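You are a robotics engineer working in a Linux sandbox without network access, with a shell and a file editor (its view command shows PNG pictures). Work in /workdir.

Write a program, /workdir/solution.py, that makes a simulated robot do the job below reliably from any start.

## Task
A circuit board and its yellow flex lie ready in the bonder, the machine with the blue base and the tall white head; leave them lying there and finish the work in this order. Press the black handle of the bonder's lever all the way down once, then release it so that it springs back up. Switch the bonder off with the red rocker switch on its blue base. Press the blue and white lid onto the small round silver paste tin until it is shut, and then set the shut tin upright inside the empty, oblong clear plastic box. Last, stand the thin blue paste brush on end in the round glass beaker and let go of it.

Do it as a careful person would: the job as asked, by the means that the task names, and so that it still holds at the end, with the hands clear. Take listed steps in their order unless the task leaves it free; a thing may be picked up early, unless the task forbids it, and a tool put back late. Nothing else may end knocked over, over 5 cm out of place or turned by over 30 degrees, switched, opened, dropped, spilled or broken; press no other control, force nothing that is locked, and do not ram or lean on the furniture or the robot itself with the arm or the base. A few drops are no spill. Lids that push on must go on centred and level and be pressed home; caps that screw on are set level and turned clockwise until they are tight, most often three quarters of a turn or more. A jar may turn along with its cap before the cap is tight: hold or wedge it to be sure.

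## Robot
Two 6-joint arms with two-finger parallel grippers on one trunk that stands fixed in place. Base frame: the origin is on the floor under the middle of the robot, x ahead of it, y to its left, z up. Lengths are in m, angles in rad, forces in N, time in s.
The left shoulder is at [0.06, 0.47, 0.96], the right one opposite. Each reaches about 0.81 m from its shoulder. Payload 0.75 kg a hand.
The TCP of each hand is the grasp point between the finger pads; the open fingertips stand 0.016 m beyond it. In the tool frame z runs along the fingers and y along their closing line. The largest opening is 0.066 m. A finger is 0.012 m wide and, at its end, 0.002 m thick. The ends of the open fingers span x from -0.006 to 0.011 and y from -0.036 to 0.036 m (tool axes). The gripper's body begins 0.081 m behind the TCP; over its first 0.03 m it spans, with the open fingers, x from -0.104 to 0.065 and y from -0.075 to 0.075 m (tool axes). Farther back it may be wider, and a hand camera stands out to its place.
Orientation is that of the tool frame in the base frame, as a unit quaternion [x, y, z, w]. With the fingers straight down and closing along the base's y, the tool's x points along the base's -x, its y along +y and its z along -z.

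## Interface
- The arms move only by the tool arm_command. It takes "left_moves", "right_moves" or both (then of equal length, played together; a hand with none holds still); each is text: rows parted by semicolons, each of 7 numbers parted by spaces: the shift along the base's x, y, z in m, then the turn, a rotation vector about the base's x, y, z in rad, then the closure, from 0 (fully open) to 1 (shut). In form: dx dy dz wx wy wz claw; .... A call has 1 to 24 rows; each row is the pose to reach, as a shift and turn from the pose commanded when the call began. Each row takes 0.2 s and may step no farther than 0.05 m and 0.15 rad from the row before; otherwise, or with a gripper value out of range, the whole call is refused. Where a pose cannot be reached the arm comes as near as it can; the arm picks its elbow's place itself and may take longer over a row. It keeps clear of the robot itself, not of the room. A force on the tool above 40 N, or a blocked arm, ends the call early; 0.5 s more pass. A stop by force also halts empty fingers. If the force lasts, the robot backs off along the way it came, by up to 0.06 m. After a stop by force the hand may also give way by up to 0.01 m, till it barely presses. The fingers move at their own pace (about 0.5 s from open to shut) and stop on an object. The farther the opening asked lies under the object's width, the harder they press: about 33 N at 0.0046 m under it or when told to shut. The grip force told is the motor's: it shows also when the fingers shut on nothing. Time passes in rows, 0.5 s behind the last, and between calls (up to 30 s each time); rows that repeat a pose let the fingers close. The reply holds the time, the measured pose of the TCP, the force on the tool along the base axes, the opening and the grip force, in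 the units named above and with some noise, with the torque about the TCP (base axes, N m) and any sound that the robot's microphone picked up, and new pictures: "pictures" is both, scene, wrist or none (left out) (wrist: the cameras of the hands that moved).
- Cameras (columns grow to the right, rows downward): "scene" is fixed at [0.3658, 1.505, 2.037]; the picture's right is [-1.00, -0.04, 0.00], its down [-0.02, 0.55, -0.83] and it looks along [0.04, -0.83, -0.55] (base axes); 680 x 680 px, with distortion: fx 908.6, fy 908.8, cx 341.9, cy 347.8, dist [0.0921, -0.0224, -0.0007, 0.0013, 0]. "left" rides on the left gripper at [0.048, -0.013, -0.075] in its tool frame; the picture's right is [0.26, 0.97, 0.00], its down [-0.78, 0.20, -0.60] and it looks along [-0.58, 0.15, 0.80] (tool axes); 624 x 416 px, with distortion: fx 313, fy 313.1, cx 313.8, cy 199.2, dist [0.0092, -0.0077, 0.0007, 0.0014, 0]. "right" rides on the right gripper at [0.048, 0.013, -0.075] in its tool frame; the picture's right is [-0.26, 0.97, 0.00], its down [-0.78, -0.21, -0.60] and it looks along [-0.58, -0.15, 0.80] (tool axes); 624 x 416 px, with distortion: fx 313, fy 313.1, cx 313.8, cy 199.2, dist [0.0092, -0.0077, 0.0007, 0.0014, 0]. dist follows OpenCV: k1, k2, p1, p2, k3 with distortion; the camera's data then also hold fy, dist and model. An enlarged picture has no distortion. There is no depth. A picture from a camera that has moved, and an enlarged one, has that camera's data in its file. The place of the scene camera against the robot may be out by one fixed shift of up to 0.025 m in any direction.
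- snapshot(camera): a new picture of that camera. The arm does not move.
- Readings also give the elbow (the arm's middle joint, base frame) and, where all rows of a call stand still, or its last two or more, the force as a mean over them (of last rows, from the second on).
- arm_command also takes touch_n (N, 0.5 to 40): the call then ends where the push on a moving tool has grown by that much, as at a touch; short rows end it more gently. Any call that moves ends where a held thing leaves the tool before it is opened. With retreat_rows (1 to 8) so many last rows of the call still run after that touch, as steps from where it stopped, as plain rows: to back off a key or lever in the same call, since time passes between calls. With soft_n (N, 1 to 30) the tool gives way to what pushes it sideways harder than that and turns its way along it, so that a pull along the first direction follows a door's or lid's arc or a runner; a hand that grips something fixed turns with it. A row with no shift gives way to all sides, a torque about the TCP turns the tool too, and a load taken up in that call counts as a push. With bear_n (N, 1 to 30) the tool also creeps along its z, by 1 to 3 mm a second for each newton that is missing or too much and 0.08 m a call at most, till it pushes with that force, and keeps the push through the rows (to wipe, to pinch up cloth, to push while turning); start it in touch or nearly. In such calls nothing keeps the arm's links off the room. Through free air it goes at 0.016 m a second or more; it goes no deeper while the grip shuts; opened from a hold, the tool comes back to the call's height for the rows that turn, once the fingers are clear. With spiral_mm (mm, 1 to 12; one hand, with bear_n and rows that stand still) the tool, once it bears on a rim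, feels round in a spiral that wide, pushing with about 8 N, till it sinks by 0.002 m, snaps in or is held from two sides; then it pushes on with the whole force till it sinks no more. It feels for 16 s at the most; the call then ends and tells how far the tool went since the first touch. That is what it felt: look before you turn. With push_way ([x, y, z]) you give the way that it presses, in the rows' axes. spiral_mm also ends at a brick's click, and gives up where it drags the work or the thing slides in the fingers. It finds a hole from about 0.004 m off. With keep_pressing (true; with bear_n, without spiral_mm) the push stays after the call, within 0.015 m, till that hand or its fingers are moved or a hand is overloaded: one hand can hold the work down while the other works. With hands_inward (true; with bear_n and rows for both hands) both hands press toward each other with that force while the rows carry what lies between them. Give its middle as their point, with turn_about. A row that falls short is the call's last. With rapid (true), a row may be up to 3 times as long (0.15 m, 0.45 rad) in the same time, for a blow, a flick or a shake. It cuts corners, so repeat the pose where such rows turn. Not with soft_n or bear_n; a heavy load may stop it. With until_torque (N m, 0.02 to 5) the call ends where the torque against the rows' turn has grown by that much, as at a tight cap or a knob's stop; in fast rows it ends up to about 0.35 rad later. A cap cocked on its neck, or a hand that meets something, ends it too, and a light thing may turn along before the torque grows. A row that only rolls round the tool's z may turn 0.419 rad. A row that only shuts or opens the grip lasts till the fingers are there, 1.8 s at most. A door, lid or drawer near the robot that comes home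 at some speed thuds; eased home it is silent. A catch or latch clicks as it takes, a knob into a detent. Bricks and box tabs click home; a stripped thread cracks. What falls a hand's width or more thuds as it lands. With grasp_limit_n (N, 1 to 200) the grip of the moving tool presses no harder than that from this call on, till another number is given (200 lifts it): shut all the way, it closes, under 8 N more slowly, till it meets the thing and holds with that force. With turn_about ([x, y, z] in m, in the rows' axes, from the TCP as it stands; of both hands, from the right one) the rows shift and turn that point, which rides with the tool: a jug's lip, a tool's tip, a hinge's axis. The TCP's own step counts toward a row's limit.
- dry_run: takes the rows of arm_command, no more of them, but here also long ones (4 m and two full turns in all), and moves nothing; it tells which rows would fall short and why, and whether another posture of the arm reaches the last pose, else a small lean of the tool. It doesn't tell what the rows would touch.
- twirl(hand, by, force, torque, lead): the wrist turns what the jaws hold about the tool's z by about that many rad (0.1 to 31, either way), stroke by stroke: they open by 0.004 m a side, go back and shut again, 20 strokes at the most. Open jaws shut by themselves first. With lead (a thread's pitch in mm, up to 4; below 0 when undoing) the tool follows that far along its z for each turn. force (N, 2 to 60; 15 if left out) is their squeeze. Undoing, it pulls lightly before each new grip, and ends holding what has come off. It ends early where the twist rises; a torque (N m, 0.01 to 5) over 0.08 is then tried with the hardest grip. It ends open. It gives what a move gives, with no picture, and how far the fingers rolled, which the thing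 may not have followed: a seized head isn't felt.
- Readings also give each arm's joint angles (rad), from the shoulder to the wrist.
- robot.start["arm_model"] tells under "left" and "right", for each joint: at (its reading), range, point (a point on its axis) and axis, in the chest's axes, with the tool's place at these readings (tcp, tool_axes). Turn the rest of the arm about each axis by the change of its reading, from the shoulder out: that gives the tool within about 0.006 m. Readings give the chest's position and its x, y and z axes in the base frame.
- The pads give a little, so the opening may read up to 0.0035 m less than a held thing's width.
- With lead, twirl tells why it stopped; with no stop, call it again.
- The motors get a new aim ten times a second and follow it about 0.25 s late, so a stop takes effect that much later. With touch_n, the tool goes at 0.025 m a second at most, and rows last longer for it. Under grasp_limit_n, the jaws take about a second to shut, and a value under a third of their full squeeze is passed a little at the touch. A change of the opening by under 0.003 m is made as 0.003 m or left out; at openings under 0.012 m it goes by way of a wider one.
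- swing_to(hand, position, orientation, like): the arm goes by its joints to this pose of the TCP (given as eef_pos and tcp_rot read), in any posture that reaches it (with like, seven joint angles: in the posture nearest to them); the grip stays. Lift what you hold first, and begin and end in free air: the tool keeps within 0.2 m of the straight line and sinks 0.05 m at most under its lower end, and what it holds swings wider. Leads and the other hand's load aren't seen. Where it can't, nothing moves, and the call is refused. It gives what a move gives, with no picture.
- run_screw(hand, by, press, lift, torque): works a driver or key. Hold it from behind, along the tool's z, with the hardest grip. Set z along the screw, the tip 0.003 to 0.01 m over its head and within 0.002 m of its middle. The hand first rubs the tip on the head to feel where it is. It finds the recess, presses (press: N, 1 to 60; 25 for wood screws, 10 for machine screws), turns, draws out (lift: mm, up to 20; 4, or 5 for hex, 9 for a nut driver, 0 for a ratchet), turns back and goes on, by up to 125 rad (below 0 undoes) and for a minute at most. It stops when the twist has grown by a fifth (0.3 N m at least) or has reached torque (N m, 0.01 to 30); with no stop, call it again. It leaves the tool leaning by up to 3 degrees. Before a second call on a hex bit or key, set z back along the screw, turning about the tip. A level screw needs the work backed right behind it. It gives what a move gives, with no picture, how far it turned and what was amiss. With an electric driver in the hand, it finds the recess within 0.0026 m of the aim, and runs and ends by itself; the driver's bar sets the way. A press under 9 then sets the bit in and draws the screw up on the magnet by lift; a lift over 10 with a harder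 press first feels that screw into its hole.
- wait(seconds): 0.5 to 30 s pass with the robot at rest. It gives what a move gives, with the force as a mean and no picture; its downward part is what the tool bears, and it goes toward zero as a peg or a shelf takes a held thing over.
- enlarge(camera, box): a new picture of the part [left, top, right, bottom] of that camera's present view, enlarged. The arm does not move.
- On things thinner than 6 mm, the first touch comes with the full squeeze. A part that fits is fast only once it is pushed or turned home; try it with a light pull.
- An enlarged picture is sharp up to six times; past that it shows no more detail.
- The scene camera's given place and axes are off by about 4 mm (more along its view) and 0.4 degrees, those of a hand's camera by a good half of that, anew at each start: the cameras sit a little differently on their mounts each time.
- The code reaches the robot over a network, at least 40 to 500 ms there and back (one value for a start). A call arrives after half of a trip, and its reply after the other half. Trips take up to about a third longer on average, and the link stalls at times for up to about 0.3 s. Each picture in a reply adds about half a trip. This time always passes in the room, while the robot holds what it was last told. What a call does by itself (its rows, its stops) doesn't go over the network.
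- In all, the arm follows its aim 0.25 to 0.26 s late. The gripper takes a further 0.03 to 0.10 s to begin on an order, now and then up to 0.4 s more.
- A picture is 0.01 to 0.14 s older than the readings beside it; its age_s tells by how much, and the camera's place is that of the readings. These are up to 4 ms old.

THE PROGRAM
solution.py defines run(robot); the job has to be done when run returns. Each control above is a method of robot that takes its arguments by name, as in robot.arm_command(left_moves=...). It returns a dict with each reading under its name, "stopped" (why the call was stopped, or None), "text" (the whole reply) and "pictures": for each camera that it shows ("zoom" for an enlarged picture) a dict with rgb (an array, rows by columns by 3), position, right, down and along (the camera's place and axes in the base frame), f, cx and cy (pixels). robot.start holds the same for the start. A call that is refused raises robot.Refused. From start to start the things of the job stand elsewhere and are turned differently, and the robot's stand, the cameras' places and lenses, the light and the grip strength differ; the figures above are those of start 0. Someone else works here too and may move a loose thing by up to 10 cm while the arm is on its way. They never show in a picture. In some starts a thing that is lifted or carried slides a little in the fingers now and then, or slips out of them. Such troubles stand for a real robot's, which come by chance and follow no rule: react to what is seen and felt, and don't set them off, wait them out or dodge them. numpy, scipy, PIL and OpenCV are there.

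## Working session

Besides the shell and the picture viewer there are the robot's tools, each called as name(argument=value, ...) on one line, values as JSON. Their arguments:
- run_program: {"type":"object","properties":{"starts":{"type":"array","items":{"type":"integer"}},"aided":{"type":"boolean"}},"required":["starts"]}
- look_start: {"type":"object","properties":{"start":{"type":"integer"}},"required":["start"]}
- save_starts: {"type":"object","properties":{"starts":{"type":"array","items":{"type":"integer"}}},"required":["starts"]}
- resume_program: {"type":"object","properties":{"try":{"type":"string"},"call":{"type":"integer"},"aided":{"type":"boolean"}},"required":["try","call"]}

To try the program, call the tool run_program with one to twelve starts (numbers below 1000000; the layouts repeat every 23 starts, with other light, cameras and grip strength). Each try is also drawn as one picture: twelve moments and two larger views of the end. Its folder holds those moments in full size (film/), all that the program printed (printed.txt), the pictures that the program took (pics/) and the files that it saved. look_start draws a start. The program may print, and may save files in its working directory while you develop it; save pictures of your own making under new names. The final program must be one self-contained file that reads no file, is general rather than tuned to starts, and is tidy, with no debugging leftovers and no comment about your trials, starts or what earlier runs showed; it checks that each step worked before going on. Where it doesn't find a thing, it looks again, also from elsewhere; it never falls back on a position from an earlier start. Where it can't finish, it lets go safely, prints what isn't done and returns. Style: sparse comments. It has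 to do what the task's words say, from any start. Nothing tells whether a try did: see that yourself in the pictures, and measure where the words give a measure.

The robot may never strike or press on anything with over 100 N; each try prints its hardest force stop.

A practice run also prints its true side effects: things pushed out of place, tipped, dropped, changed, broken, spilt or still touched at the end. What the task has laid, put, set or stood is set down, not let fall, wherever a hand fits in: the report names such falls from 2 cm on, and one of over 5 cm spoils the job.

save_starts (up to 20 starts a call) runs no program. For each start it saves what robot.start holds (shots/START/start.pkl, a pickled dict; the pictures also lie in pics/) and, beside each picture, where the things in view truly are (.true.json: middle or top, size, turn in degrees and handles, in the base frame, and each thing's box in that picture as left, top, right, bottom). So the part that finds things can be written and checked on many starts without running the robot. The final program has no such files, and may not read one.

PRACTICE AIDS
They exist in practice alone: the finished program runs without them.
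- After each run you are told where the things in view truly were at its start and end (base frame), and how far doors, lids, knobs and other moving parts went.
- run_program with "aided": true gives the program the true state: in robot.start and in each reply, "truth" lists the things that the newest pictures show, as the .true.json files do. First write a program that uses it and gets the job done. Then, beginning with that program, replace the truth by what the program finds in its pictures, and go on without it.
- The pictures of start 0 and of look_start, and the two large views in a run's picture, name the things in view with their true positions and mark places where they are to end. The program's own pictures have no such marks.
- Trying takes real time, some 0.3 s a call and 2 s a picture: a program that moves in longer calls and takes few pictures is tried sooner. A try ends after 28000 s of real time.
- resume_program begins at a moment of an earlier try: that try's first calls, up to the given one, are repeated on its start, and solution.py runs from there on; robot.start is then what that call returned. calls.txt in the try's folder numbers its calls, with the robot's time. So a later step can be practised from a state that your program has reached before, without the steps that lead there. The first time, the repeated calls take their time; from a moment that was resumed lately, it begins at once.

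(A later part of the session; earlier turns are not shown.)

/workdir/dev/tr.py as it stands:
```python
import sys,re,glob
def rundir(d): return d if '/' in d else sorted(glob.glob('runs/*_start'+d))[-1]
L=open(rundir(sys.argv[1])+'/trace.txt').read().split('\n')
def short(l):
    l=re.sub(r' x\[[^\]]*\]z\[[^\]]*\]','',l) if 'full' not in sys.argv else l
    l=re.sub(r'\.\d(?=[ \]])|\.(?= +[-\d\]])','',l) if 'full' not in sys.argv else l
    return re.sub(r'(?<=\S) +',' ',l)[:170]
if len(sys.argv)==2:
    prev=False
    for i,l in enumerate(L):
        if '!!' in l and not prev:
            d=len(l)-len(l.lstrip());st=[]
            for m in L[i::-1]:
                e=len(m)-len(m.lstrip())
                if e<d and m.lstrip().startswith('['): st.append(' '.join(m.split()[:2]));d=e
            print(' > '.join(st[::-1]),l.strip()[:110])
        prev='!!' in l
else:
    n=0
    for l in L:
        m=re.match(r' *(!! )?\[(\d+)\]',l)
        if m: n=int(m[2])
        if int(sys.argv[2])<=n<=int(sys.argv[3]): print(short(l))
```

run_program(starts=[500042,500029,500030,500031,500032,500033,500034,500035,500036,500037,500038,500039])

```text
start 500042: the program ran to its end; ended at 340 s after 180 calls; force stops 0; side effects: none; picture: runs/036_start500042/film.png
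truly, at the start (base frame, m): bonder lever middle [0.538, 0.215, 1.205], turned to -0.0 degrees (shut 0.0, open 62.0); bonder heater switch middle [0.525, 0.49, 0.906], turned to 9.0 degrees (shut -9.0, open 9.0); bonding paste tin middle [0.425, 0.212, 0.858], turned -179.0 degrees; chip box top [0.401, 0.356, 0.854], turned -93.0 degrees; paste brush middle [0.311, 0.097, 0.855], turned -63.0 degrees; lab beaker middle [0.343, -0.219, 0.897], turned 157.0 degrees; lidded parts box middle [0.401, 0.356, 0.88], turned -93.0 degrees; heat tape roll middle [0.34, 0.66, 0.855], turned -90.0 degrees; test button middle [0.556, -0.375, 0.894], slid to -0.0 (shut 0.0, open 0.003); bonder head middle [0.61, 0.3, 1.021], slid to 0.0 (shut 0.0, open 0.043); hot bar middle [0.61, 0.3, 0.976], slid to -0.0 (shut 0.0, open 0.003); driver flex middle [0.592, 0.313, 0.913], turned -90.0 degrees; preheater dial middle [0.511, -0.7, 0.884], turned to 0.0 degrees (shut 0.0, open 270.0); middle of the flex middle [0.592, 0.3, 0.913], turned to 0.0 degrees (shut 0.0, open 80.0); clear tape roll middle [0.34, 0.78, 0.856], turned -90.0 degrees; job card middle [0.35, -0.78, 0.85], turned -87.0 degrees
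truly, at the end (base frame, m): bonder lever middle [0.538, 0.215, 1.205], turned to -0.0 degrees (shut 0.0, open 62.0); bonder heater switch middle [0.525, 0.49, 0.906], turned to -9.0 degrees (shut -9.0, open 9.0); bonding paste tin middle [0.404, 0.353, 0.862], turned -144.0 degrees; chip box top [0.402, 0.356, 0.854], turned -93.0 degrees; paste brush middle [0.347, -0.189, 0.951], turned 78.0 degrees; lab beaker middle [0.343, -0.219, 0.897], turned 157.0 degrees; lidded parts box middle [0.402, 0.356, 0.88], turned -93.0 degrees; paste tin lid middle [0.404, 0.353, 0.869], turned 13.0 degrees; heat tape roll middle [0.34, 0.66, 0.855], turned -90.0 degrees; test button middle [0.556, -0.375, 0.894], slid to -0.0 (shut 0.0, open 0.003); preheater dial middle [0.511, -0.7, 0.884], turned to 0.0 degrees (shut 0.0, open 270.0); driver flex middle [0.592, 0.313, 0.913], turned -90.0 degrees; middle of the flex middle [0.592, 0.3, 0.913], turned to 0.0 degrees (shut 0.0, open 80.0); curled end of the flex middle [0.592, 0.287, 0.915], turned to 1.3 degrees (shut 0.0, open 80.0); job card middle [0.35, -0.78, 0.85], turned -87.0 degrees; bonder middle [0.633, 0.3, 1.03], turned -90.0 degrees
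truly, parts that move: bonder lever turns from 0 (shut) to 62 (open) degrees: -0 at the start, -0 to 62 on the way, -0 at the end; bonder heater switch turns from -9 (shut) to 9 (open) degrees: 9 at the start, -9 to 9 on the way, -9 at the end; test button slides from 0 (shut) to 3 (open) mm: -0 at the start, -0 to -0 on the way, -0 at the end; bonder head slides from 0 (shut) to 43 (open) mm: 0 at the start, 0 to 0 on the way, 0 at the end; hot bar slides from 0 (shut) to 3 (open) mm: -0 at the start, -0 to -0 on the way, -0 at the end; preheater dial turns from 0 (shut) to 270 (open) degrees: 0 at the start, 0 to 0 on the way, 0 at the end; middle of the flex turns from 0 (shut) to 80 (open) degrees: 0 at the start, 0 to 0 on the way, 0 at the end; tester lid turns from 0 (shut) to 100 (open) degrees: 100 at the start, 100 to 100 on the way, 100 at the end
All steps are done.

start 500029: the program ran to its end; ended at 340 s after 185 calls; force stops 0; side effects: none; picture: runs/036_start500029/film.png
truly, at the start (base frame, m): bonder lever middle [0.588, 0.165, 1.205], turned to -0.0 degrees (shut 0.0, open 62.0); bonder heater switch middle [0.575, 0.44, 0.906], turned to 9.0 degrees (shut -9.0, open 9.0); bonding paste tin middle [0.487, 0.095, 0.858], turned -51.0 degrees; chip box top [0.418, 0.34, 0.854], turned -103.0 degrees; paste brush middle [0.405, -0.028, 0.855], turned 96.0 degrees; lab beaker middle [0.485, -0.167, 0.897], turned 93.0 degrees; lidded parts box middle [0.418, 0.34, 0.88], turned -103.0 degrees; heat tape roll middle [0.39, 0.61, 0.855], turned -90.0 degrees; test button middle [0.606, -0.425, 0.894], slid to -0.0 (shut 0.0, open 0.003); clear tape roll middle [0.39, 0.73, 0.856], turned -90.0 degrees; curled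 end of the flex middle [0.512, 0.651, 0.851], turned to 1.3 degrees (shut 0.0, open 80.0); middle of the flex middle [0.525, 0.65, 0.85], turned to 0.0 degrees (shut 0.0, open 80.0); driver flex middle [0.538, 0.649, 0.85], turned 175.0 degrees; bonder head middle [0.66, 0.25, 1.021], slid to 0.0 (shut 0.0, open 0.043)
truly, at the end (base frame, m): bonder lever middle [0.588, 0.165, 1.205], turned to -0.0 degrees (shut 0.0, open 62.0); bonder heater switch middle [0.575, 0.44, 0.906], turned to -9.0 degrees (shut -9.0, open 9.0); bonding paste tin middle [0.42, 0.338, 0.862], turned -64.0 degrees; chip box top [0.418, 0.34, 0.854], turned -103.0 degrees; paste brush middle [0.486, -0.135, 0.951], turned 84.0 degrees; lab beaker middle [0.485, -0.167, 0.897], turned 93.0 degrees; lidded parts box middle [0.418, 0.34, 0.88], turned -103.0 degrees; paste tin lid middle [0.42, 0.338, 0.869], turned -47.0 degrees; test button middle [0.606, -0.425, 0.894], slid to -0.0 (shut 0.0, open 0.003); bonder head middle [0.66, 0.25, 1.021], slid to 0.0 (shut 0.0, open 0.043)
truly, parts that move: bonder lever turns from 0 (shut) to 62 (open) degrees: -0 at the start, -0 to 62 on the way, -0 at the end; bonder heater switch turns from -9 (shut) to 9 (open) degrees: 9 at the start, -9 to 9 on the way, -9 at the end; test button slides from 0 (shut) to 3 (open) mm: -0 at the start, -0 to -0 on the way, -0 at the end; curled end of the flex turns from 0 (shut) to 80 (open) degrees: 1.3 at the start, 1.3 to 1.3 on the way, 1.3 at the end; middle of the flex turns from 0 (shut) to 80 (open) degrees: 0 at the start, 0 to 0 on the way, 0 at the end; bonder head slides from 0 (shut) to 43 (open) mm: 0 at the start, 0 to 43 on the way, 0 at the end; preheater dial turns from 0 (shut) to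 270 (open) degrees: 0 at the start, 0 to 0 on the way, 0 at the end; tester lid turns from 0 (shut) to 100 (open) degrees: 100 at the start, 100 to 100 on the way, 100 at the end
All steps are done.

start 500030: the program ran to its end; ended at 510 s after 243 calls; force stops 0; side effects: none; picture: runs/036_start500030/film.png
truly, at the start (base frame, m): bonder lever middle [0.488, 0.265, 1.205], turned to -0.0 degrees (shut 0.0, open 62.0); bonder heater switch middle [0.475, 0.54, 0.906], turned to 9.0 degrees (shut -9.0, open 9.0); bonding paste tin middle [0.37, 0.168, 0.858], turned 84.0 degrees; chip box top [0.296, 0.407, 0.854], turned 80.0 degrees; paste brush middle [0.245, 0.035, 0.855], turned -75.0 degrees; lab beaker middle [0.359, -0.061, 0.897], turned -174.0 degrees; lidded parts box middle [0.296, 0.407, 0.88], turned 80.0 degrees; bonder head middle [0.56, 0.35, 1.021], slid to 0.0 (shut 0.0, open 0.043); hot bar middle [0.56, 0.35, 0.976], slid to -0.0 (shut 0.0, open 0.003); driver flex middle [0.542, 0.363, 0.913], turned -90.0 degrees; middle of the flex middle [0.542, 0.35, 0.913], turned to 0.0 degrees (shut 0.0, open 80.0); test button middle [0.506, -0.325, 0.894], slid to -0.0 (shut 0.0, open 0.003); preheater dial middle [0.461, -0.65, 0.884], turned to 0.0 degrees (shut 0.0, open 270.0); curled end of the flex middle [0.542, 0.337, 0.915], turned to 1.3 degrees (shut 0.0, open 80.0); bonder middle [0.583, 0.35, 1.03], turned -90.0 degrees; SB-3227 source board middle [0.568, 0.35, 0.913], turned -90.0 degrees
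truly, at the end (base frame, m): bonder lever middle [0.488, 0.265, 1.205], turned to -0.0 degrees (shut 0.0, open 62.0); bonder heater switch middle [0.475, 0.54, 0.906], turned to -9.0 degrees (shut -9.0, open 9.0); bonding paste tin middle [0.299, 0.405, 0.862], turned 85.0 degrees; chip box top [0.297, 0.407, 0.854], turned 80.0 degrees; paste brush middle [0.387, -0.052, 0.95], turned 23.0 degrees; lab beaker middle [0.359, -0.061, 0.897], turned -174.0 degrees; lidded parts box middle [0.297, 0.407, 0.88], turned 80.0 degrees; paste tin lid middle [0.299, 0.405, 0.869], turned 82.0 degrees; bonder head middle [0.56, 0.35, 1.021], slid to 0.0 (shut 0.0, open 0.043); hot bar middle [0.56, 0.35, 0.976], slid to -0.0 (shut 0.0, open 0.003); driver flex middle [0.542, 0.363, 0.913], turned -90.0 degrees; middle of the flex middle [0.542, 0.35, 0.913], turned to 0.0 degrees (shut 0.0, open 80.0); preheater dial middle [0.461, -0.65, 0.884], turned to 0.0 degrees (shut 0.0, open 270.0); curled end of the flex middle [0.542, 0.337, 0.915], turned to 1.3 degrees (shut 0.0, open 80.0); test button middle [0.506, -0.325, 0.894], slid to -0.0 (shut 0.0, open 0.003); bonder middle [0.583, 0.35, 1.03], turned -90.0 degrees
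truly, parts that move: bonder lever turns from 0 (shut) to 62 (open) degrees: -0 at the start, -0 to 62 on the way, -0 at the end; bonder heater switch turns from -9 (shut) to 9 (open) degrees: 9 at the start, -9 to 9 on the way, -9 at the end; bonder head slides from 0 (shut) to 43 (open) mm: 0 at the start, 0 to 43 on the way, 0 at the end; hot bar slides from 0 (shut) to 3 (open) mm: -0 at the start, -0 to 0.9 on the way, -0 at the end; middle of the flex turns from 0 (shut) to 80 (open) degrees: 0 at the start, 0 to 0 on the way, 0 at the end; test button slides from 0 (shut) to 3 (open) mm: -0 at the start, -0 to -0 on the way, -0 at the end; preheater dial turns from 0 (shut) to 270 (open) degrees: 0 at the start, 0 to 0 on the way, 0 at the end; curled end of the flex turns from 0 (shut) to 80 (open) degrees: 1.3 at the start, 1.3 to 1.3 on the way, 1.3 at the end
Trouble: the tin does not keep its place
All steps are done.

start 500031: the program ran to its end; ended at 332 s after 197 calls; force stops 0; side effects: none; picture: runs/036_start500031/film.png
truly, at the start (base frame, m): bonder lever middle [0.588, 0.165, 1.205], turned to -0.0 degrees (shut 0.0, open 62.0); bonder heater switch middle [0.575, 0.44, 0.906], turned to 9.0 degrees (shut -9.0, open 9.0); bonding paste tin middle [0.486, 0.101, 0.858], turned -127.0 degrees; chip box top [0.473, 0.36, 0.854], turned 93.0 degrees; paste brush middle [0.394, 0.001, 0.855], turned -98.0 degrees; lab beaker middle [0.467, -0.261, 0.897], turned 123.0 degrees; heat tape roll middle [0.39, 0.61, 0.855], turned -90.0 degrees; lidded parts box middle [0.473, 0.36, 0.88], turned 93.0 degrees; test button middle [0.606, -0.425, 0.894], slid to -0.0 (shut 0.0, open 0.003); clear tape roll middle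 [0.39, 0.73, 0.856], turned -90.0 degrees; curled end of the flex middle [0.512, 0.651, 0.851], turned to 1.3 degrees (shut 0.0, open 80.0); middle of the flex middle [0.525, 0.65, 0.85], turned to 0.0 degrees (shut 0.0, open 80.0); driver flex middle [0.538, 0.649, 0.85], turned 175.0 degrees; bonder head middle [0.66, 0.25, 1.021], slid to 0.0 (shut 0.0, open 0.043)
truly, at the end (base frame, m): bonder lever middle [0.588, 0.165, 1.205], turned to -0.0 degrees (shut 0.0, open 62.0); bonder heater switch middle [0.575, 0.44, 0.906], turned to -9.0 degrees (shut -9.0, open 9.0); chip box top [0.473, 0.36, 0.854], turned 93.0 degrees; paste brush middle [0.471, -0.231, 0.951], turned 80.0 degrees; lab beaker middle [0.467, -0.262, 0.897], turned 123.0 degrees; lidded parts box middle [0.473, 0.36, 0.88], turned 93.0 degrees; paste tin lid middle [0.474, 0.358, 0.869], turned 83.0 degrees; test button middle [0.606, -0.425, 0.894], slid to -0.0 (shut 0.0, open 0.003); bonder head middle [0.66, 0.25, 1.021], slid to 0.0 (shut 0.0, open 0.043)
truly, parts that move: bonder lever turns from 0 (shut) to 62 (open) degrees: -0 at the start, -0 to 62 on the way, -0 at the end; bonder heater switch turns from -9 (shut) to 9 (open) degrees: 9 at the start, -9 to 9 on the way, -9 at the end; test button slides from 0 (shut) to 3 (open) mm: -0 at the start, -0 to -0 on the way, -0 at the end; curled end of the flex turns from 0 (shut) to 80 (open) degrees: 1.3 at the start, 1.3 to 1.3 on the way, 1.3 at the end; middle of the flex turns from 0 (shut) to 80 (open) degrees: 0 at the start, 0 to 0 on the way, 0 at the end; bonder head slides from 0 (shut) to 43 (open) mm: 0 at the start, 0 to 43 on the way, 0 at the end; preheater dial turns from 0 (shut) to 270 (open) degrees: 0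 at the start, 0 to 0 on the way, 0 at the end; tester lid turns from 0 (shut) to 100 (open) degrees: 100 at the start, 100 to 100 on the way, 100 at the end
All steps are done.

start 500032: the program ran to its end; ended at 343 s after 189 calls; force stops 0; side effects: none; picture: runs/036_start500032/film.png
truly, at the start (base frame, m): bonder lever middle [0.588, 0.165, 1.205], turned to -0.0 degrees (shut 0.0, open 62.0); bonder heater switch middle [0.575, 0.44, 0.906], turned to 9.0 degrees (shut -9.0, open 9.0); bonding paste tin middle [0.451, 0.161, 0.858], turned -146.0 degrees; chip box top [0.446, 0.347, 0.854], turned 77.0 degrees; paste brush middle [0.419, -0.099, 0.855], turned -4.0 degrees; lab beaker middle [0.41, -0.187, 0.897], turned 56.0 degrees; lidded parts box middle [0.446, 0.347, 0.88], turned 77.0 degrees; heat tape roll middle [0.39, 0.61, 0.855], turned -90.0 degrees; test button middle [0.606, -0.425, 0.894], slid to -0.0 (shut 0.0, open 0.003); clear tape roll middle [0.39, 0.73, 0.856], turned -90.0 degrees; curled end of the flex middle [0.512, 0.651, 0.851], turned to 1.3 degrees (shut 0.0, open 80.0); middle of the flex middle [0.525, 0.65, 0.85], turned to 0.0 degrees (shut 0.0, open 80.0); driver flex middle [0.538, 0.649, 0.85], turned 175.0 degrees; bonder head middle [0.66, 0.25, 1.021], slid to 0.0 (shut 0.0, open 0.043)
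truly, at the end (base frame, m): bonder lever middle [0.588, 0.165, 1.205], turned to -0.0 degrees (shut 0.0, open 62.0); bonder heater switch middle [0.575, 0.44, 0.906], turned to -9.0 degrees (shut -9.0, open 9.0); bonding paste tin middle [0.446, 0.345, 0.862], turned -126.0 degrees; chip box top [0.446, 0.347, 0.854], turned 77.0 degrees; paste brush middle [0.414, -0.156, 0.951], turned 81.0 degrees; lab beaker middle [0.41, -0.188, 0.897], turned 56.0 degrees; lidded parts box middle [0.446, 0.347, 0.88], turned 77.0 degrees; paste tin lid middle [0.446, 0.345, 0.869], turned -36.0 degrees; heat tape roll middle [0.39, 0.61, 0.855], turned -90.0 degrees; test button middle [0.606, -0.425, 0.894], slid to -0.0 (shut 0.0, open 0.003); bonder head middle [0.66, 0.25, 1.021], slid to 0.0 (shut 0.0, open 0.043)
truly, parts that move: bonder lever turns from 0 (shut) to 62 (open) degrees: -0 at the start, -0 to 62 on the way, -0 at the end; bonder heater switch turns from -9 (shut) to 9 (open) degrees: 9 at the start, -9 to 9 on the way, -9 at the end; test button slides from 0 (shut) to 3 (open) mm: -0 at the start, -0 to -0 on the way, -0 at the end; curled end of the flex turns from 0 (shut) to 80 (open) degrees: 1.3 at the start, 1.3 to 1.3 on the way, 1.3 at the end; middle of the flex turns from 0 (shut) to 80 (open) degrees: 0 at the start, 0 to 0 on the way, 0 at the end; bonder head slides from 0 (shut) to 43 (open) mm: 0 at the start, 0 to 43 on the way, 0 at the end; preheater dial turns from 0 (shut) to 270 (open) degrees: 0 at the start, 0 to 0 on the way, 0 at the end; tester lid turns from 0 (shut) to 100 (open) degrees: 100 at the start, 100 to 100 on the way, 100 at the end
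All steps are done.

start 500033: the program ran to its end; ended at 314 s after 177 calls; force stops 0; side effects: none; picture: runs/036_start500033/film.png
truly, at the start (base frame, m): bonder lever middle [0.588, 0.165, 1.205], turned to -0.0 degrees (shut 0.0, open 62.0); bonder heater switch middle [0.575, 0.44, 0.906], turned to 9.0 degrees (shut -9.0, open 9.0); bonding paste tin middle [0.418, 0.146, 0.858], turned -69.0 degrees; chip box top [0.451, 0.304, 0.854], turned -61.0 degrees; paste brush middle [0.4, -0.034, 0.855], turned 93.0 degrees; lab beaker middle [0.444, -0.28, 0.897], turned 86.0 degrees; heat tape roll middle [0.39, 0.61, 0.855], turned -90.0 degrees; lidded parts box middle [0.451, 0.304, 0.88], turned -61.0 degrees; test button middle [0.606, -0.425, 0.894], slid to -0.0 (shut 0.0, open 0.003); clear tape roll middle [0.39, 0.73, 0.856], turned -90.0 degrees; curled end of the flex middle [0.512, 0.651, 0.851], turned to 1.3 degrees (shut 0.0, open 80.0); middle of the flex middle [0.525, 0.65, 0.85], turned to 0.0 degrees (shut 0.0, open 80.0); driver flex middle [0.538, 0.649, 0.85], turned 175.0 degrees; bonder head middle [0.66, 0.25, 1.021], slid to 0.0 (shut 0.0, open 0.043)
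truly, at the end (base frame, m): bonder lever middle [0.588, 0.165, 1.205], turned to -0.0 degrees (shut 0.0, open 62.0); bonder heater switch middle [0.575, 0.44, 0.906], turned to -9.0 degrees (shut -9.0, open 9.0); bonding paste tin middle [0.454, 0.303, 0.862], turned 18.0 degrees; chip box top [0.451, 0.304, 0.854], turned -61.0 degrees; paste brush middle [0.447, -0.248, 0.951], turned 80.0 degrees; lab beaker middle [0.444, -0.28, 0.897], turned 86.0 degrees; heat tape roll middle [0.39, 0.61, 0.855], turned -90.0 degrees; lidded parts box middle [0.451, 0.304, 0.88], turned -61.0 degrees; paste tin lid middle [0.454, 0.303, 0.869], turned 55.0 degrees; test button middle [0.606, -0.425, 0.894], slid to -0.0 (shut 0.0, open 0.003); clear tape roll middle [0.39, 0.73, 0.856], turned -90.0 degrees; curled end of the flex middle [0.512, 0.651, 0.851], turned to 1.3 degrees (shut 0.0, open 80.0); middle of the flex middle [0.525, 0.65, 0.85], turned to 0.0 degrees (shut 0.0, open 80.0); driver flex middle [0.538, 0.649, 0.85], turned 175.0 degrees; bonder head middle [0.66, 0.25, 1.021], slid to 0.0 (shut 0.0, open 0.043)
truly, parts that move: bonder lever turns from 0 (shut) to 62 (open) degrees: -0 at the start, -0 to 62 on the way, -0 at the end; bonder heater switch turns from -9 (shut) to 9 (open) degrees: 9 at the start, -9 to 9 on the way, -9 at the end; test button slides from 0 (shut) to 3 (open) mm: -0 at the start, -0 to -0 on the way, -0 at the end; curled end of the flex turns from 0 (shut) to 80 (open) degrees: 1.3 at the start, 1.3 to 1.3 on the way, 1.3 at the end; middle of the flex turns from 0 (shut) to 80 (open) degrees: 0 at the start, 0 to 0 on the way, 0 at the end; bonder head slides from 0 (shut) to 43 (open) mm: 0 at the start, 0 to 43 on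 the way, 0 at the end; preheater dial turns from 0 (shut) to 270 (open) degrees: 0 at the start, 0 to 0 on the way, 0 at the end; tester lid turns from 0 (shut) to 100 (open) degrees: 100 at the start, 100 to 100 on the way, 100 at the end
All steps are done.

start 500034: the program ran to its end; ended at 353 s after 198 calls; force stops 0; side effects: none; picture: runs/036_start500034/film.png
truly, at the start (base frame, m): bonder lever middle [0.638, 0.165, 1.205], turned to -0.0 degrees (shut 0.0, open 62.0); bonder heater switch middle [0.625, 0.44, 0.906], turned to 9.0 degrees (shut -9.0, open 9.0); bonding paste tin middle [0.499, 0.151, 0.858], turned -140.0 degrees; chip box top [0.468, 0.304, 0.854], turned 5.0 degrees; paste brush middle [0.456, 0.023, 0.855], turned 177.0 degrees; lab beaker middle [0.5, -0.3, 0.897], turned -66.0 degrees; heat tape roll middle [0.44, 0.61, 0.855], turned -90.0 degrees; lidded parts box middle [0.468, 0.304, 0.88], turned 5.0 degrees; clear tape roll middle [0.44, 0.73, 0.856], turned -90.0 degrees; curled end of the flex middle [0.562, 0.651, 0.851], turned to 1.3 degrees (shut 0.0, open 80.0); test button middle [0.656, -0.425, 0.894], slid to -0.0 (shut 0.0, open 0.003)
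truly, at the end (base frame, m): bonder lever middle [0.638, 0.165, 1.205], turned to -0.0 degrees (shut 0.0, open 62.0); bonder heater switch middle [0.625, 0.44, 0.906], turned to -9.0 degrees (shut -9.0, open 9.0); bonding paste tin middle [0.47, 0.303, 0.862], turned 169.0 degrees; paste brush middle [0.503, -0.272, 0.95], turned 84.0 degrees; lab beaker middle [0.5, -0.3, 0.897], turned -66.0 degrees; heat tape roll middle [0.44, 0.61, 0.855], turned -90.0 degrees; lidded parts box middle [0.468, 0.304, 0.88], turned 5.0 degrees; paste tin lid middle [0.47, 0.303, 0.869], turned -86.0 degrees; clear tape roll middle [0.44, 0.73, 0.856], turned -90.0 degrees; curled end of the flex middle [0.562, 0.651, 0.851], turned to 1.3 degrees (shut 0.0, open 80.0); test button middle [0.656, -0.425, 0.894], slid to -0.0 (shut 0.0, open 0.003)
truly, parts that move: bonder lever turns from 0 (shut) to 62 (open) degrees: -0 at the start, -0 to 62 on the way, -0 at the end; bonder heater switch turns from -9 (shut) to 9 (open) degrees: 9 at the start, -9 to 9 on the way, -9 at the end; curled end of the flex turns from 0 (shut) to 80 (open) degrees: 1.3 at the start, 1.3 to 1.3 on the way, 1.3 at the end; test button slides from 0 (shut) to 3 (open) mm: -0 at the start, -0 to -0 on the way, -0 at the end; preheater dial turns from 0 (shut) to 270 (open) degrees: 0 at the start, 0 to 0 on the way, 0 at the end; tester power switch turns from -9 (shut) to 9 (open) degrees: -9 at the start, -9 to -9 on the way, -9 at the end; bonder head slides from 0 (shut) to 43 (open) mm: 0 at the start, 0 to 43 on the way, 0 at the end; hot bar slides from 0 (shut) to 3 (open) mm: -0 at the start, -0 to 0.9 on the way, -0 at the end
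All steps are done.

start 500035: the program ran to its end; ended at 356 s after 198 calls; force stops 0; side effects: none; picture: runs/036_start500035/film.png
truly, at the start (base frame, m): bonder lever middle [0.588, 0.165, 1.205], turned to -0.0 degrees (shut 0.0, open 62.0); bonder heater switch middle [0.575, 0.44, 0.906], turned to 9.0 degrees (shut -9.0, open 9.0); bonding paste tin middle [0.499, 0.115, 0.858], turned -98.0 degrees; chip box top [0.419, 0.327, 0.854], turned 83.0 degrees; paste brush middle [0.435, 0.063, 0.855], turned -98.0 degrees; lab beaker middle [0.443, -0.276, 0.897], turned -104.0 degrees; lidded parts box middle [0.419, 0.327, 0.88], turned 83.0 degrees; heat tape roll middle [0.39, 0.61, 0.855], turned -90.0 degrees; clear tape roll middle [0.39, 0.73, 0.856], turned -90.0 degrees; test button middle [0.606, -0.425, 0.894], slid to -0.0 (shut 0.0, open 0.003); curled end of the flex middle [0.512, 0.651, 0.851], turned to 1.3 degrees (shut 0.0, open 80.0); middle of the flex middle [0.525, 0.65, 0.85], turned to 0.0 degrees (shut 0.0, open 80.0); driver flex middle [0.538, 0.649, 0.85], turned 175.0 degrees; bonder head middle [0.66, 0.25, 1.021], slid to 0.0 (shut 0.0, open 0.043)
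truly, at the end (base frame, m): bonder lever middle [0.588, 0.165, 1.205], turned to -0.0 degrees (shut 0.0, open 62.0); bonder heater switch middle [0.575, 0.44, 0.906], turned to -9.0 degrees (shut -9.0, open 9.0); bonding paste tin middle [0.418, 0.325, 0.862], turned 65.0 degrees; chip box top [0.419, 0.327, 0.854], turned 83.0 degrees; paste brush middle [0.45, -0.247, 0.949], turned 75.0 degrees; lab beaker middle [0.443, -0.276, 0.897], turned -104.0 degrees; lidded parts box middle [0.419, 0.327, 0.88], turned 83.0 degrees; paste tin lid middle [0.418, 0.325, 0.869], turned 73.0 degrees; heat tape roll middle [0.39, 0.61, 0.855], turned -90.0 degrees; clear tape roll middle [0.39, 0.73, 0.856], turned -90.0 degrees; test button middle [0.606, -0.425, 0.894], slid to -0.0 (shut 0.0, open 0.003); curled end of the flex middle [0.512, 0.651, 0.851], turned to 1.3 degrees (shut 0.0, open 80.0); middle of the flex middle [0.525, 0.65, 0.85], turned to 0.0 degrees (shut 0.0, open 80.0); driver flex middle [0.538, 0.649, 0.85], turned 175.0 degrees; bonder head middle [0.66, 0.25, 1.021], slid to 0.0 (shut 0.0, open 0.043)
truly, parts that move: bonder lever turns from 0 (shut) to 62 (open) degrees: -0 at the start, -0 to 62 on the way, -0 at the end; bonder heater switch turns from -9 (shut) to 9 (open) degrees: 9 at the start, -9 to 9 on the way, -9 at the end; test button slides from 0 (shut) to 3 (open) mm: -0 at the start, -0 to -0 on the way, -0 at the end; curled end of the flex turns from 0 (shut) to 80 (open) degrees: 1.3 at the start, 1.3 to 1.3 on the way, 1.3 at the end; middle of the flex turns from 0 (shut) to 80 (open) degrees: 0 at the start, 0 to 0 on the way, 0 at the end; bonder head slides from 0 (shut) to 43 (open) mm: 0 at the start, 0 to 43 on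 the way, 0 at the end; preheater dial turns from 0 (shut) to 270 (open) degrees: 0 at the start, 0 to 0 on the way, 0 at the end; tester lid turns from 0 (shut) to 100 (open) degrees: 100 at the start, 100 to 100 on the way, 100 at the end
All steps are done.

start 500036: the program ran to its end; ended at 355 s after 204 calls; force stops 0; side effects: none; picture: runs/036_start500036/film.png
truly, at the start (base frame, m): bonder lever middle [0.588, 0.165, 1.205], turned to -0.0 degrees (shut 0.0, open 62.0); bonder heater switch middle [0.575, 0.44, 0.906], turned to 9.0 degrees (shut -9.0, open 9.0); bonding paste tin middle [0.456, 0.06, 0.858], turned -141.0 degrees; chip box top [0.435, 0.246, 0.854], turned -75.0 degrees; paste brush middle [0.365, -0.12, 0.855], turned 111.0 degrees; lab beaker middle [0.447, -0.294, 0.897], turned -99.0 degrees; heat tape roll middle [0.39, 0.61, 0.855], turned -90.0 degrees; lidded parts box middle [0.435, 0.246, 0.88], turned -75.0 degrees; clear tape roll middle [0.39, 0.73, 0.856], turned -90.0 degrees; test button middle [0.606, -0.425, 0.894], slid to -0.0 (shut 0.0, open 0.003); curled end of the flex middle [0.512, 0.651, 0.851], turned to 1.3 degrees (shut 0.0, open 80.0); middle of the flex middle [0.525, 0.65, 0.85], turned to 0.0 degrees (shut 0.0, open 80.0); driver flex middle [0.538, 0.649, 0.85], turned 175.0 degrees; bonder head middle [0.66, 0.25, 1.021], slid to 0.0 (shut 0.0, open 0.043)
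truly, at the end (base frame, m): bonder lever middle [0.588, 0.165, 1.205], turned to -0.0 degrees (shut 0.0, open 62.0); bonder heater switch middle [0.575, 0.44, 0.906], turned to -9.0 degrees (shut -9.0, open 9.0); bonding paste tin middle [0.435, 0.243, 0.862], turned 119.0 degrees; chip box top [0.435, 0.246, 0.854], turned -75.0 degrees; paste brush middle [0.453, -0.264, 0.949], turned 81.0 degrees; lab beaker middle [0.447, -0.294, 0.897], turned -100.0 degrees; heat tape roll middle [0.39, 0.61, 0.855], turned -90.0 degrees; lidded parts box middle [0.435, 0.246, 0.88], turned -75.0 degrees; paste tin lid middle [0.435, 0.243, 0.869], turned 170.0 degrees; clear tape roll middle [0.39, 0.73, 0.856], turned -90.0 degrees; test button middle [0.606, -0.425, 0.894], slid to -0.0 (shut 0.0, open 0.003); curled end of the flex middle [0.512, 0.651, 0.851], turned to 1.3 degrees (shut 0.0, open 80.0); middle of the flex middle [0.525, 0.65, 0.85], turned to 0.0 degrees (shut 0.0, open 80.0); driver flex middle [0.538, 0.649, 0.85], turned 175.0 degrees; bonder head middle [0.66, 0.25, 1.021], slid to 0.0 (shut 0.0, open 0.043)
truly, parts that move: bonder lever turns from 0 (shut) to 62 (open) degrees: -0 at the start, -0 to 62 on the way, -0 at the end; bonder heater switch turns from -9 (shut) to 9 (open) degrees: 9 at the start, -9 to 9 on the way, -9 at the end; test button slides from 0 (shut) to 3 (open) mm: -0 at the start, -0 to -0 on the way, -0 at the end; curled end of the flex turns from 0 (shut) to 80 (open) degrees: 1.3 at the start, 1.3 to 1.3 on the way, 1.3 at the end; middle of the flex turns from 0 (shut) to 80 (open) degrees: 0 at the start, 0 to 0 on the way, 0 at the end; bonder head slides from 0 (shut) to 43 (open) mm: 0 at the start, 0 to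 43 on the way, 0 at the end; preheater dial turns from 0 (shut) to 270 (open) degrees: 0 at the start, 0 to 0 on the way, 0 at the end; tester lid turns from 0 (shut) to 100 (open) degrees: 100 at the start, 100 to 100 on the way, 100 at the end
Trouble: left arm: stopped in row 7 (left hand): the held thing left the tool; the commanded pose is now the measured one
Trouble: the shut tin is not in the fingers
All steps are done.

start 500037: the program ran to its end; ended at 379 s after 181 calls; force stops 0; side effects: none; picture: runs/036_start500037/film.png
truly, at the start (base frame, m): bonder lever middle [0.638, 0.165, 1.205], turned to -0.0 degrees (shut 0.0, open 62.0); bonder heater switch middle [0.625, 0.44, 0.906], turned to 9.0 degrees (shut -9.0, open 9.0); bonding paste tin middle [0.472, 0.076, 0.858], turned -112.0 degrees; chip box top [0.453, 0.235, 0.854], turned 121.0 degrees; paste brush middle [0.47, -0.106, 0.855], turned 83.0 degrees; lab beaker middle [0.559, -0.322, 0.897], turned 61.0 degrees; heat tape roll middle [0.44, 0.61, 0.855], turned -90.0 degrees; lidded parts box middle [0.453, 0.235, 0.88], turned 121.0 degrees; clear tape roll middle [0.44, 0.73, 0.856], turned -90.0 degrees; curled end of the flex middle [0.562, 0.651, 0.851], turned to 1.3 degrees (shut 0.0, open 80.0); test button middle [0.656, -0.425, 0.894], slid to -0.0 (shut 0.0, open 0.003)
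truly, at the end (base frame, m): bonder lever middle [0.638, 0.165, 1.205], turned to -0.0 degrees (shut 0.0, open 62.0); bonder heater switch middle [0.625, 0.44, 0.906], turned to -9.0 degrees (shut -9.0, open 9.0); chip box top [0.453, 0.235, 0.854], turned 121.0 degrees; paste brush middle [0.56, -0.29, 0.951], turned 82.0 degrees; lab beaker middle [0.559, -0.322, 0.897], turned 61.0 degrees; heat tape roll middle [0.44, 0.61, 0.855], turned -90.0 degrees; lidded parts box middle [0.453, 0.235, 0.88], turned 121.0 degrees; paste tin lid middle [0.456, 0.232, 0.869], turned -162.0 degrees; clear tape roll middle [0.44, 0.73, 0.856], turned -90.0 degrees; curled end of the flex middle [0.562, 0.651, 0.851], turned to 1.3 degrees (shut 0.0, open 80.0); test button middle [0.656, -0.425, 0.894], slid to -0.0 (shut 0.0, open 0.003)
truly, parts that move: bonder lever turns from 0 (shut) to 62 (open) degrees: -0 at the start, -0 to 62 on the way, -0 at the end; bonder heater switch turns from -9 (shut) to 9 (open) degrees: 9 at the start, -9 to 9 on the way, -9 at the end; curled end of the flex turns from 0 (shut) to 80 (open) degrees: 1.3 at the start, 1.3 to 1.3 on the way, 1.3 at the end; test button slides from 0 (shut) to 3 (open) mm: -0 at the start, -0 to -0 on the way, -0 at the end; preheater dial turns from 0 (shut) to 270 (open) degrees: 0 at the start, 0 to 0 on the way, 0 at the end; tester power switch turns from -9 (shut) to 9 (open) degrees: -9 at the start, -9 to -9 on the way, -9 at the end; bonder head slides from 0 (shut) to 43 (open) mm: 0 at the start, 0 to 43 on the way, 0 at the end; hot bar slides from 0 (shut) to 3 (open) mm: -0 at the start, -0 to 0.9 on the way, -0 at the end
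All steps are done.

start 500038: the program ran to its end; ended at 375 s after 201 calls; force stops 0; side effects: none; picture: runs/036_start500038/film.png
truly, at the start (base frame, m): bonder lever middle [0.588, 0.215, 1.205], turned to -0.0 degrees (shut 0.0, open 62.0); bonder heater switch middle [0.575, 0.49, 0.906], turned to 9.0 degrees (shut -9.0, open 9.0); bonding paste tin middle [0.394, 0.071, 0.858], turned -7.0 degrees; chip box top [0.396, 0.312, 0.854], turned -142.0 degrees; paste brush middle [0.444, -0.053, 0.855], turned -174.0 degrees; lab beaker middle [0.391, -0.199, 0.897], turned -116.0 degrees; lidded parts box middle [0.396, 0.312, 0.88], turned -142.0 degrees; heat tape roll middle [0.39, 0.66, 0.855], turned -90.0 degrees; test button middle [0.606, -0.375, 0.894], slid to -0.0 (shut 0.0, open 0.003); bonder head middle [0.66, 0.3, 1.021], slid to 0.0 (shut 0.0, open 0.043); hot bar middle [0.66, 0.3, 0.976], slid to -0.0 (shut 0.0, open 0.003); curled end of the flex middle [0.512, 0.701, 0.851], turned to 1.3 degrees (shut 0.0, open 80.0); clear tape roll middle [0.39, 0.78, 0.856], turned -90.0 degrees; preheater dial middle [0.561, -0.7, 0.884], turned to 0.0 degrees (shut 0.0, open 270.0); middle of the flex middle [0.525, 0.7, 0.85], turned to 0.0 degrees (shut 0.0, open 80.0); driver flex middle [0.642, 0.313, 0.913], turned -90.0 degrees
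truly, at the end (base frame, m): bonder lever middle [0.588, 0.215, 1.205], turned to -0.0 degrees (shut 0.0, open 62.0); bonder heater switch middle [0.575, 0.49, 0.906], turned to -9.0 degrees (shut -9.0, open 9.0); bonding paste tin middle [0.397, 0.311, 0.862], turned -14.0 degrees; chip box top [0.397, 0.312, 0.854], turned -142.0 degrees; paste brush middle [0.396, -0.171, 0.95], turned 77.0 degrees; lab beaker middle [0.391, -0.2, 0.897], turned -116.0 degrees; lidded parts box middle [0.397, 0.312, 0.88], turned -142.0 degrees; paste tin lid middle [0.397, 0.311, 0.869], turned -95.0 degrees; test button middle [0.606, -0.375, 0.894], slid to -0.0 (shut 0.0, open 0.003); bonder head middle [0.66, 0.3, 1.021], slid to 0.0 (shut 0.0, open 0.043); hot bar middle [0.66, 0.3, 0.976], slid to -0.0 (shut 0.0, open 0.003); driver flex middle [0.642, 0.313, 0.913], turned -90.0 degrees; preheater dial middle [0.561, -0.7, 0.884], turned to 0.0 degrees (shut 0.0, open 270.0)
truly, parts that move: bonder lever turns from 0 (shut) to 62 (open) degrees: -0 at the start, -0 to 62 on the way, -0 at the end; bonder heater switch turns from -9 (shut) to 9 (open) degrees: 9 at the start, -9 to 9 on the way, -9 at the end; test button slides from 0 (shut) to 3 (open) mm: -0 at the start, -0 to -0 on the way, -0 at the end; bonder head slides from 0 (shut) to 43 (open) mm: 0 at the start, 0 to 43 on the way, 0 at the end; hot bar slides from 0 (shut) to 3 (open) mm: -0 at the start, -0 to 0.9 on the way, -0 at the end; curled end of the flex turns from 0 (shut) to 80 (open) degrees: 1.3 at the start, 1.3 to 1.3 on the way, 1.3 at the end; preheater dial turns from 0 (shut) to 270 (open) degrees: 0 at the start, 0 to 0 on the way, 0 at the end; middle of the flex turns from 0 (shut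) to 80 (open) degrees: 0 at the start, 0 to 0 on the way, 0 at the end
All steps are done.

start 500039: the program ran to its end; ended at 348 s after 174 calls; force stops 0; side effects: none; picture: runs/036_start500039/film.png
truly, at the start (base frame, m): bonder lever middle [0.588, 0.265, 1.205], turned to -0.0 degrees (shut 0.0, open 62.0); bonder heater switch middle [0.575, 0.54, 0.906], turned to 9.0 degrees (shut -9.0, open 9.0); bonding paste tin middle [0.473, 0.186, 0.858], turned -104.0 degrees; chip box top [0.395, 0.341, 0.854], turned 133.0 degrees; paste brush middle [0.406, 0.105, 0.855], turned -82.0 degrees; lab beaker middle [0.426, -0.171, 0.897], turned -33.0 degrees; lidded parts box middle [0.395, 0.341, 0.88], turned 133.0 degrees; heat tape roll middle [0.39, 0.71, 0.855], turned -90.0 degrees; bonder head middle [0.66, 0.35, 1.021], slid to 0.0 (shut 0.0, open 0.043); job card middle [0.4, -0.73, 0.85], turned -87.0 degrees; preheater dial middle [0.561, -0.65, 0.884], turned to 0.0 degrees (shut 0.0, open 270.0); hot bar middle [0.66, 0.35, 0.976], slid to -0.0 (shut 0.0, open 0.003); test button middle [0.606, -0.325, 0.894], slid to -0.0 (shut 0.0, open 0.003); driver flex middle [0.642, 0.363, 0.913], turned -90.0 degrees; middle of the flex middle [0.642, 0.35, 0.913], turned to 0.0 degrees (shut 0.0, open 80.0); curled end of the flex middle [0.642, 0.337, 0.915], turned to 1.3 degrees (shut 0.0, open 80.0)
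truly, at the end (base frame, m): bonder lever middle [0.588, 0.265, 1.205], turned to -0.0 degrees (shut 0.0, open 62.0); bonder heater switch middle [0.575, 0.54, 0.906], turned to -9.0 degrees (shut -9.0, open 9.0); bonding paste tin middle [0.398, 0.339, 0.862], turned -27.0 degrees; paste brush middle [0.429, -0.142, 0.95], turned 83.0 degrees; lab beaker middle [0.426, -0.171, 0.897], turned -33.0 degrees; lidded parts box middle [0.395, 0.341, 0.88], turned 133.0 degrees; paste tin lid middle [0.398, 0.339, 0.869], turned 21.0 degrees; heat tape roll middle [0.39, 0.71, 0.855], turned -90.0 degrees; bonder head middle [0.66, 0.35, 1.021], slid to 0.0 (shut 0.0, open 0.043); job card middle [0.4, -0.73, 0.85], turned -87.0 degrees; hot bar middle [0.66, 0.35, 0.976], slid to -0.0 (shut 0.0, open 0.003); preheater dial middle [0.561, -0.65, 0.884], turned to 0.0 degrees (shut 0.0, open 270.0); test button middle [0.606, -0.325, 0.894], slid to -0.0 (shut 0.0, open 0.003); driver flex middle [0.642, 0.363, 0.913], turned -90.0 degrees; middle of the flex middle [0.642, 0.35, 0.913], turned to 0.0 degrees (shut 0.0, open 80.0); curled end of the flex middle [0.642, 0.337, 0.915], turned to 1.3 degrees (shut 0.0, open 80.0)
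truly, parts that move: bonder lever turns from 0 (shut) to 62 (open) degrees: -0 at the start, -0 to 62 on the way, -0 at the end; bonder heater switch turns from -9 (shut) to 9 (open) degrees: 9 at the start, -9 to 9 on the way, -9 at the end; bonder head slides from 0 (shut) to 43 (open) mm: 0 at the start, 0 to 43 on the way, 0 at the end; preheater dial turns from 0 (shut) to 270 (open) degrees: 0 at the start, 0 to 0 on the way, 0 at the end; hot bar slides from 0 (shut) to 3 (open) mm: -0 at the start, -0 to 0.9 on the way, -0 at the end; test button slides from 0 (shut) to 3 (open) mm: -0 at the start, -0 to -0 on the way, -0 at the end; middle of the flex turns from 0 (shut) to 80 (open) degrees: 0 at the start, 0 to 0 on the way, 0 at the end; curled end of the flex turns from 0 (shut) to 80 (open) degrees: 1.3 at the start, 1.3 to 1.3 on the way, 1.3 at the end
All steps are done.
```

```bash
cd /workdir && ls && wc -l parts/*.py && export PYTHONPATH=$PYTHONPATH:dev && ls -d runs/036* && cat runs/036*500030*/printed.txt | head -40; python3 dev/tr.py 500030 | head -150
```

```text
__pycache__
dev
parts
parts_bak1
parts_bak10
parts_bak2
parts_bak3
parts_bak4
parts_bak5
parts_bak6
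parts_bak7
parts_bak8
parts_bak9
pics
resumed
runs
shots
solution.py
start0
view
   53 parts/00_head.py
   49 parts/05_sizes.py
  114 parts/10_view.py
   97 parts/20_kin.py
  282 parts/30_hand.py
  282 parts/40_find.py
  201 parts/50_room.py
  363 parts/60_robot.py
  345 parts/70_job.py
 1786 total
runs/036_start500029
runs/036_start500030
runs/036_start500031
runs/036_start500032
runs/036_start500033
runs/036_start500034
runs/036_start500035
runs/036_start500036
runs/036_start500037
runs/036_start500038
runs/036_start500039
runs/036_start500042
Trouble: the tin does not keep its place
All steps are done.
[61] shut_tin > [85] bring > [97] still_there > [97] inspect !! [98] Trouble('the tin is not where it was')
[61] shut_tin > [85] bring > [105] still_there > [105] inspect !! [106] Trouble('the tin is not where it was')
[61] shut_tin > [85] bring > [113] still_there > [113] inspect !! [114] Trouble('the tin is not where it was')
[61] shut_tin > [85] bring !! [117] Trouble('the tin does not keep its place')
```

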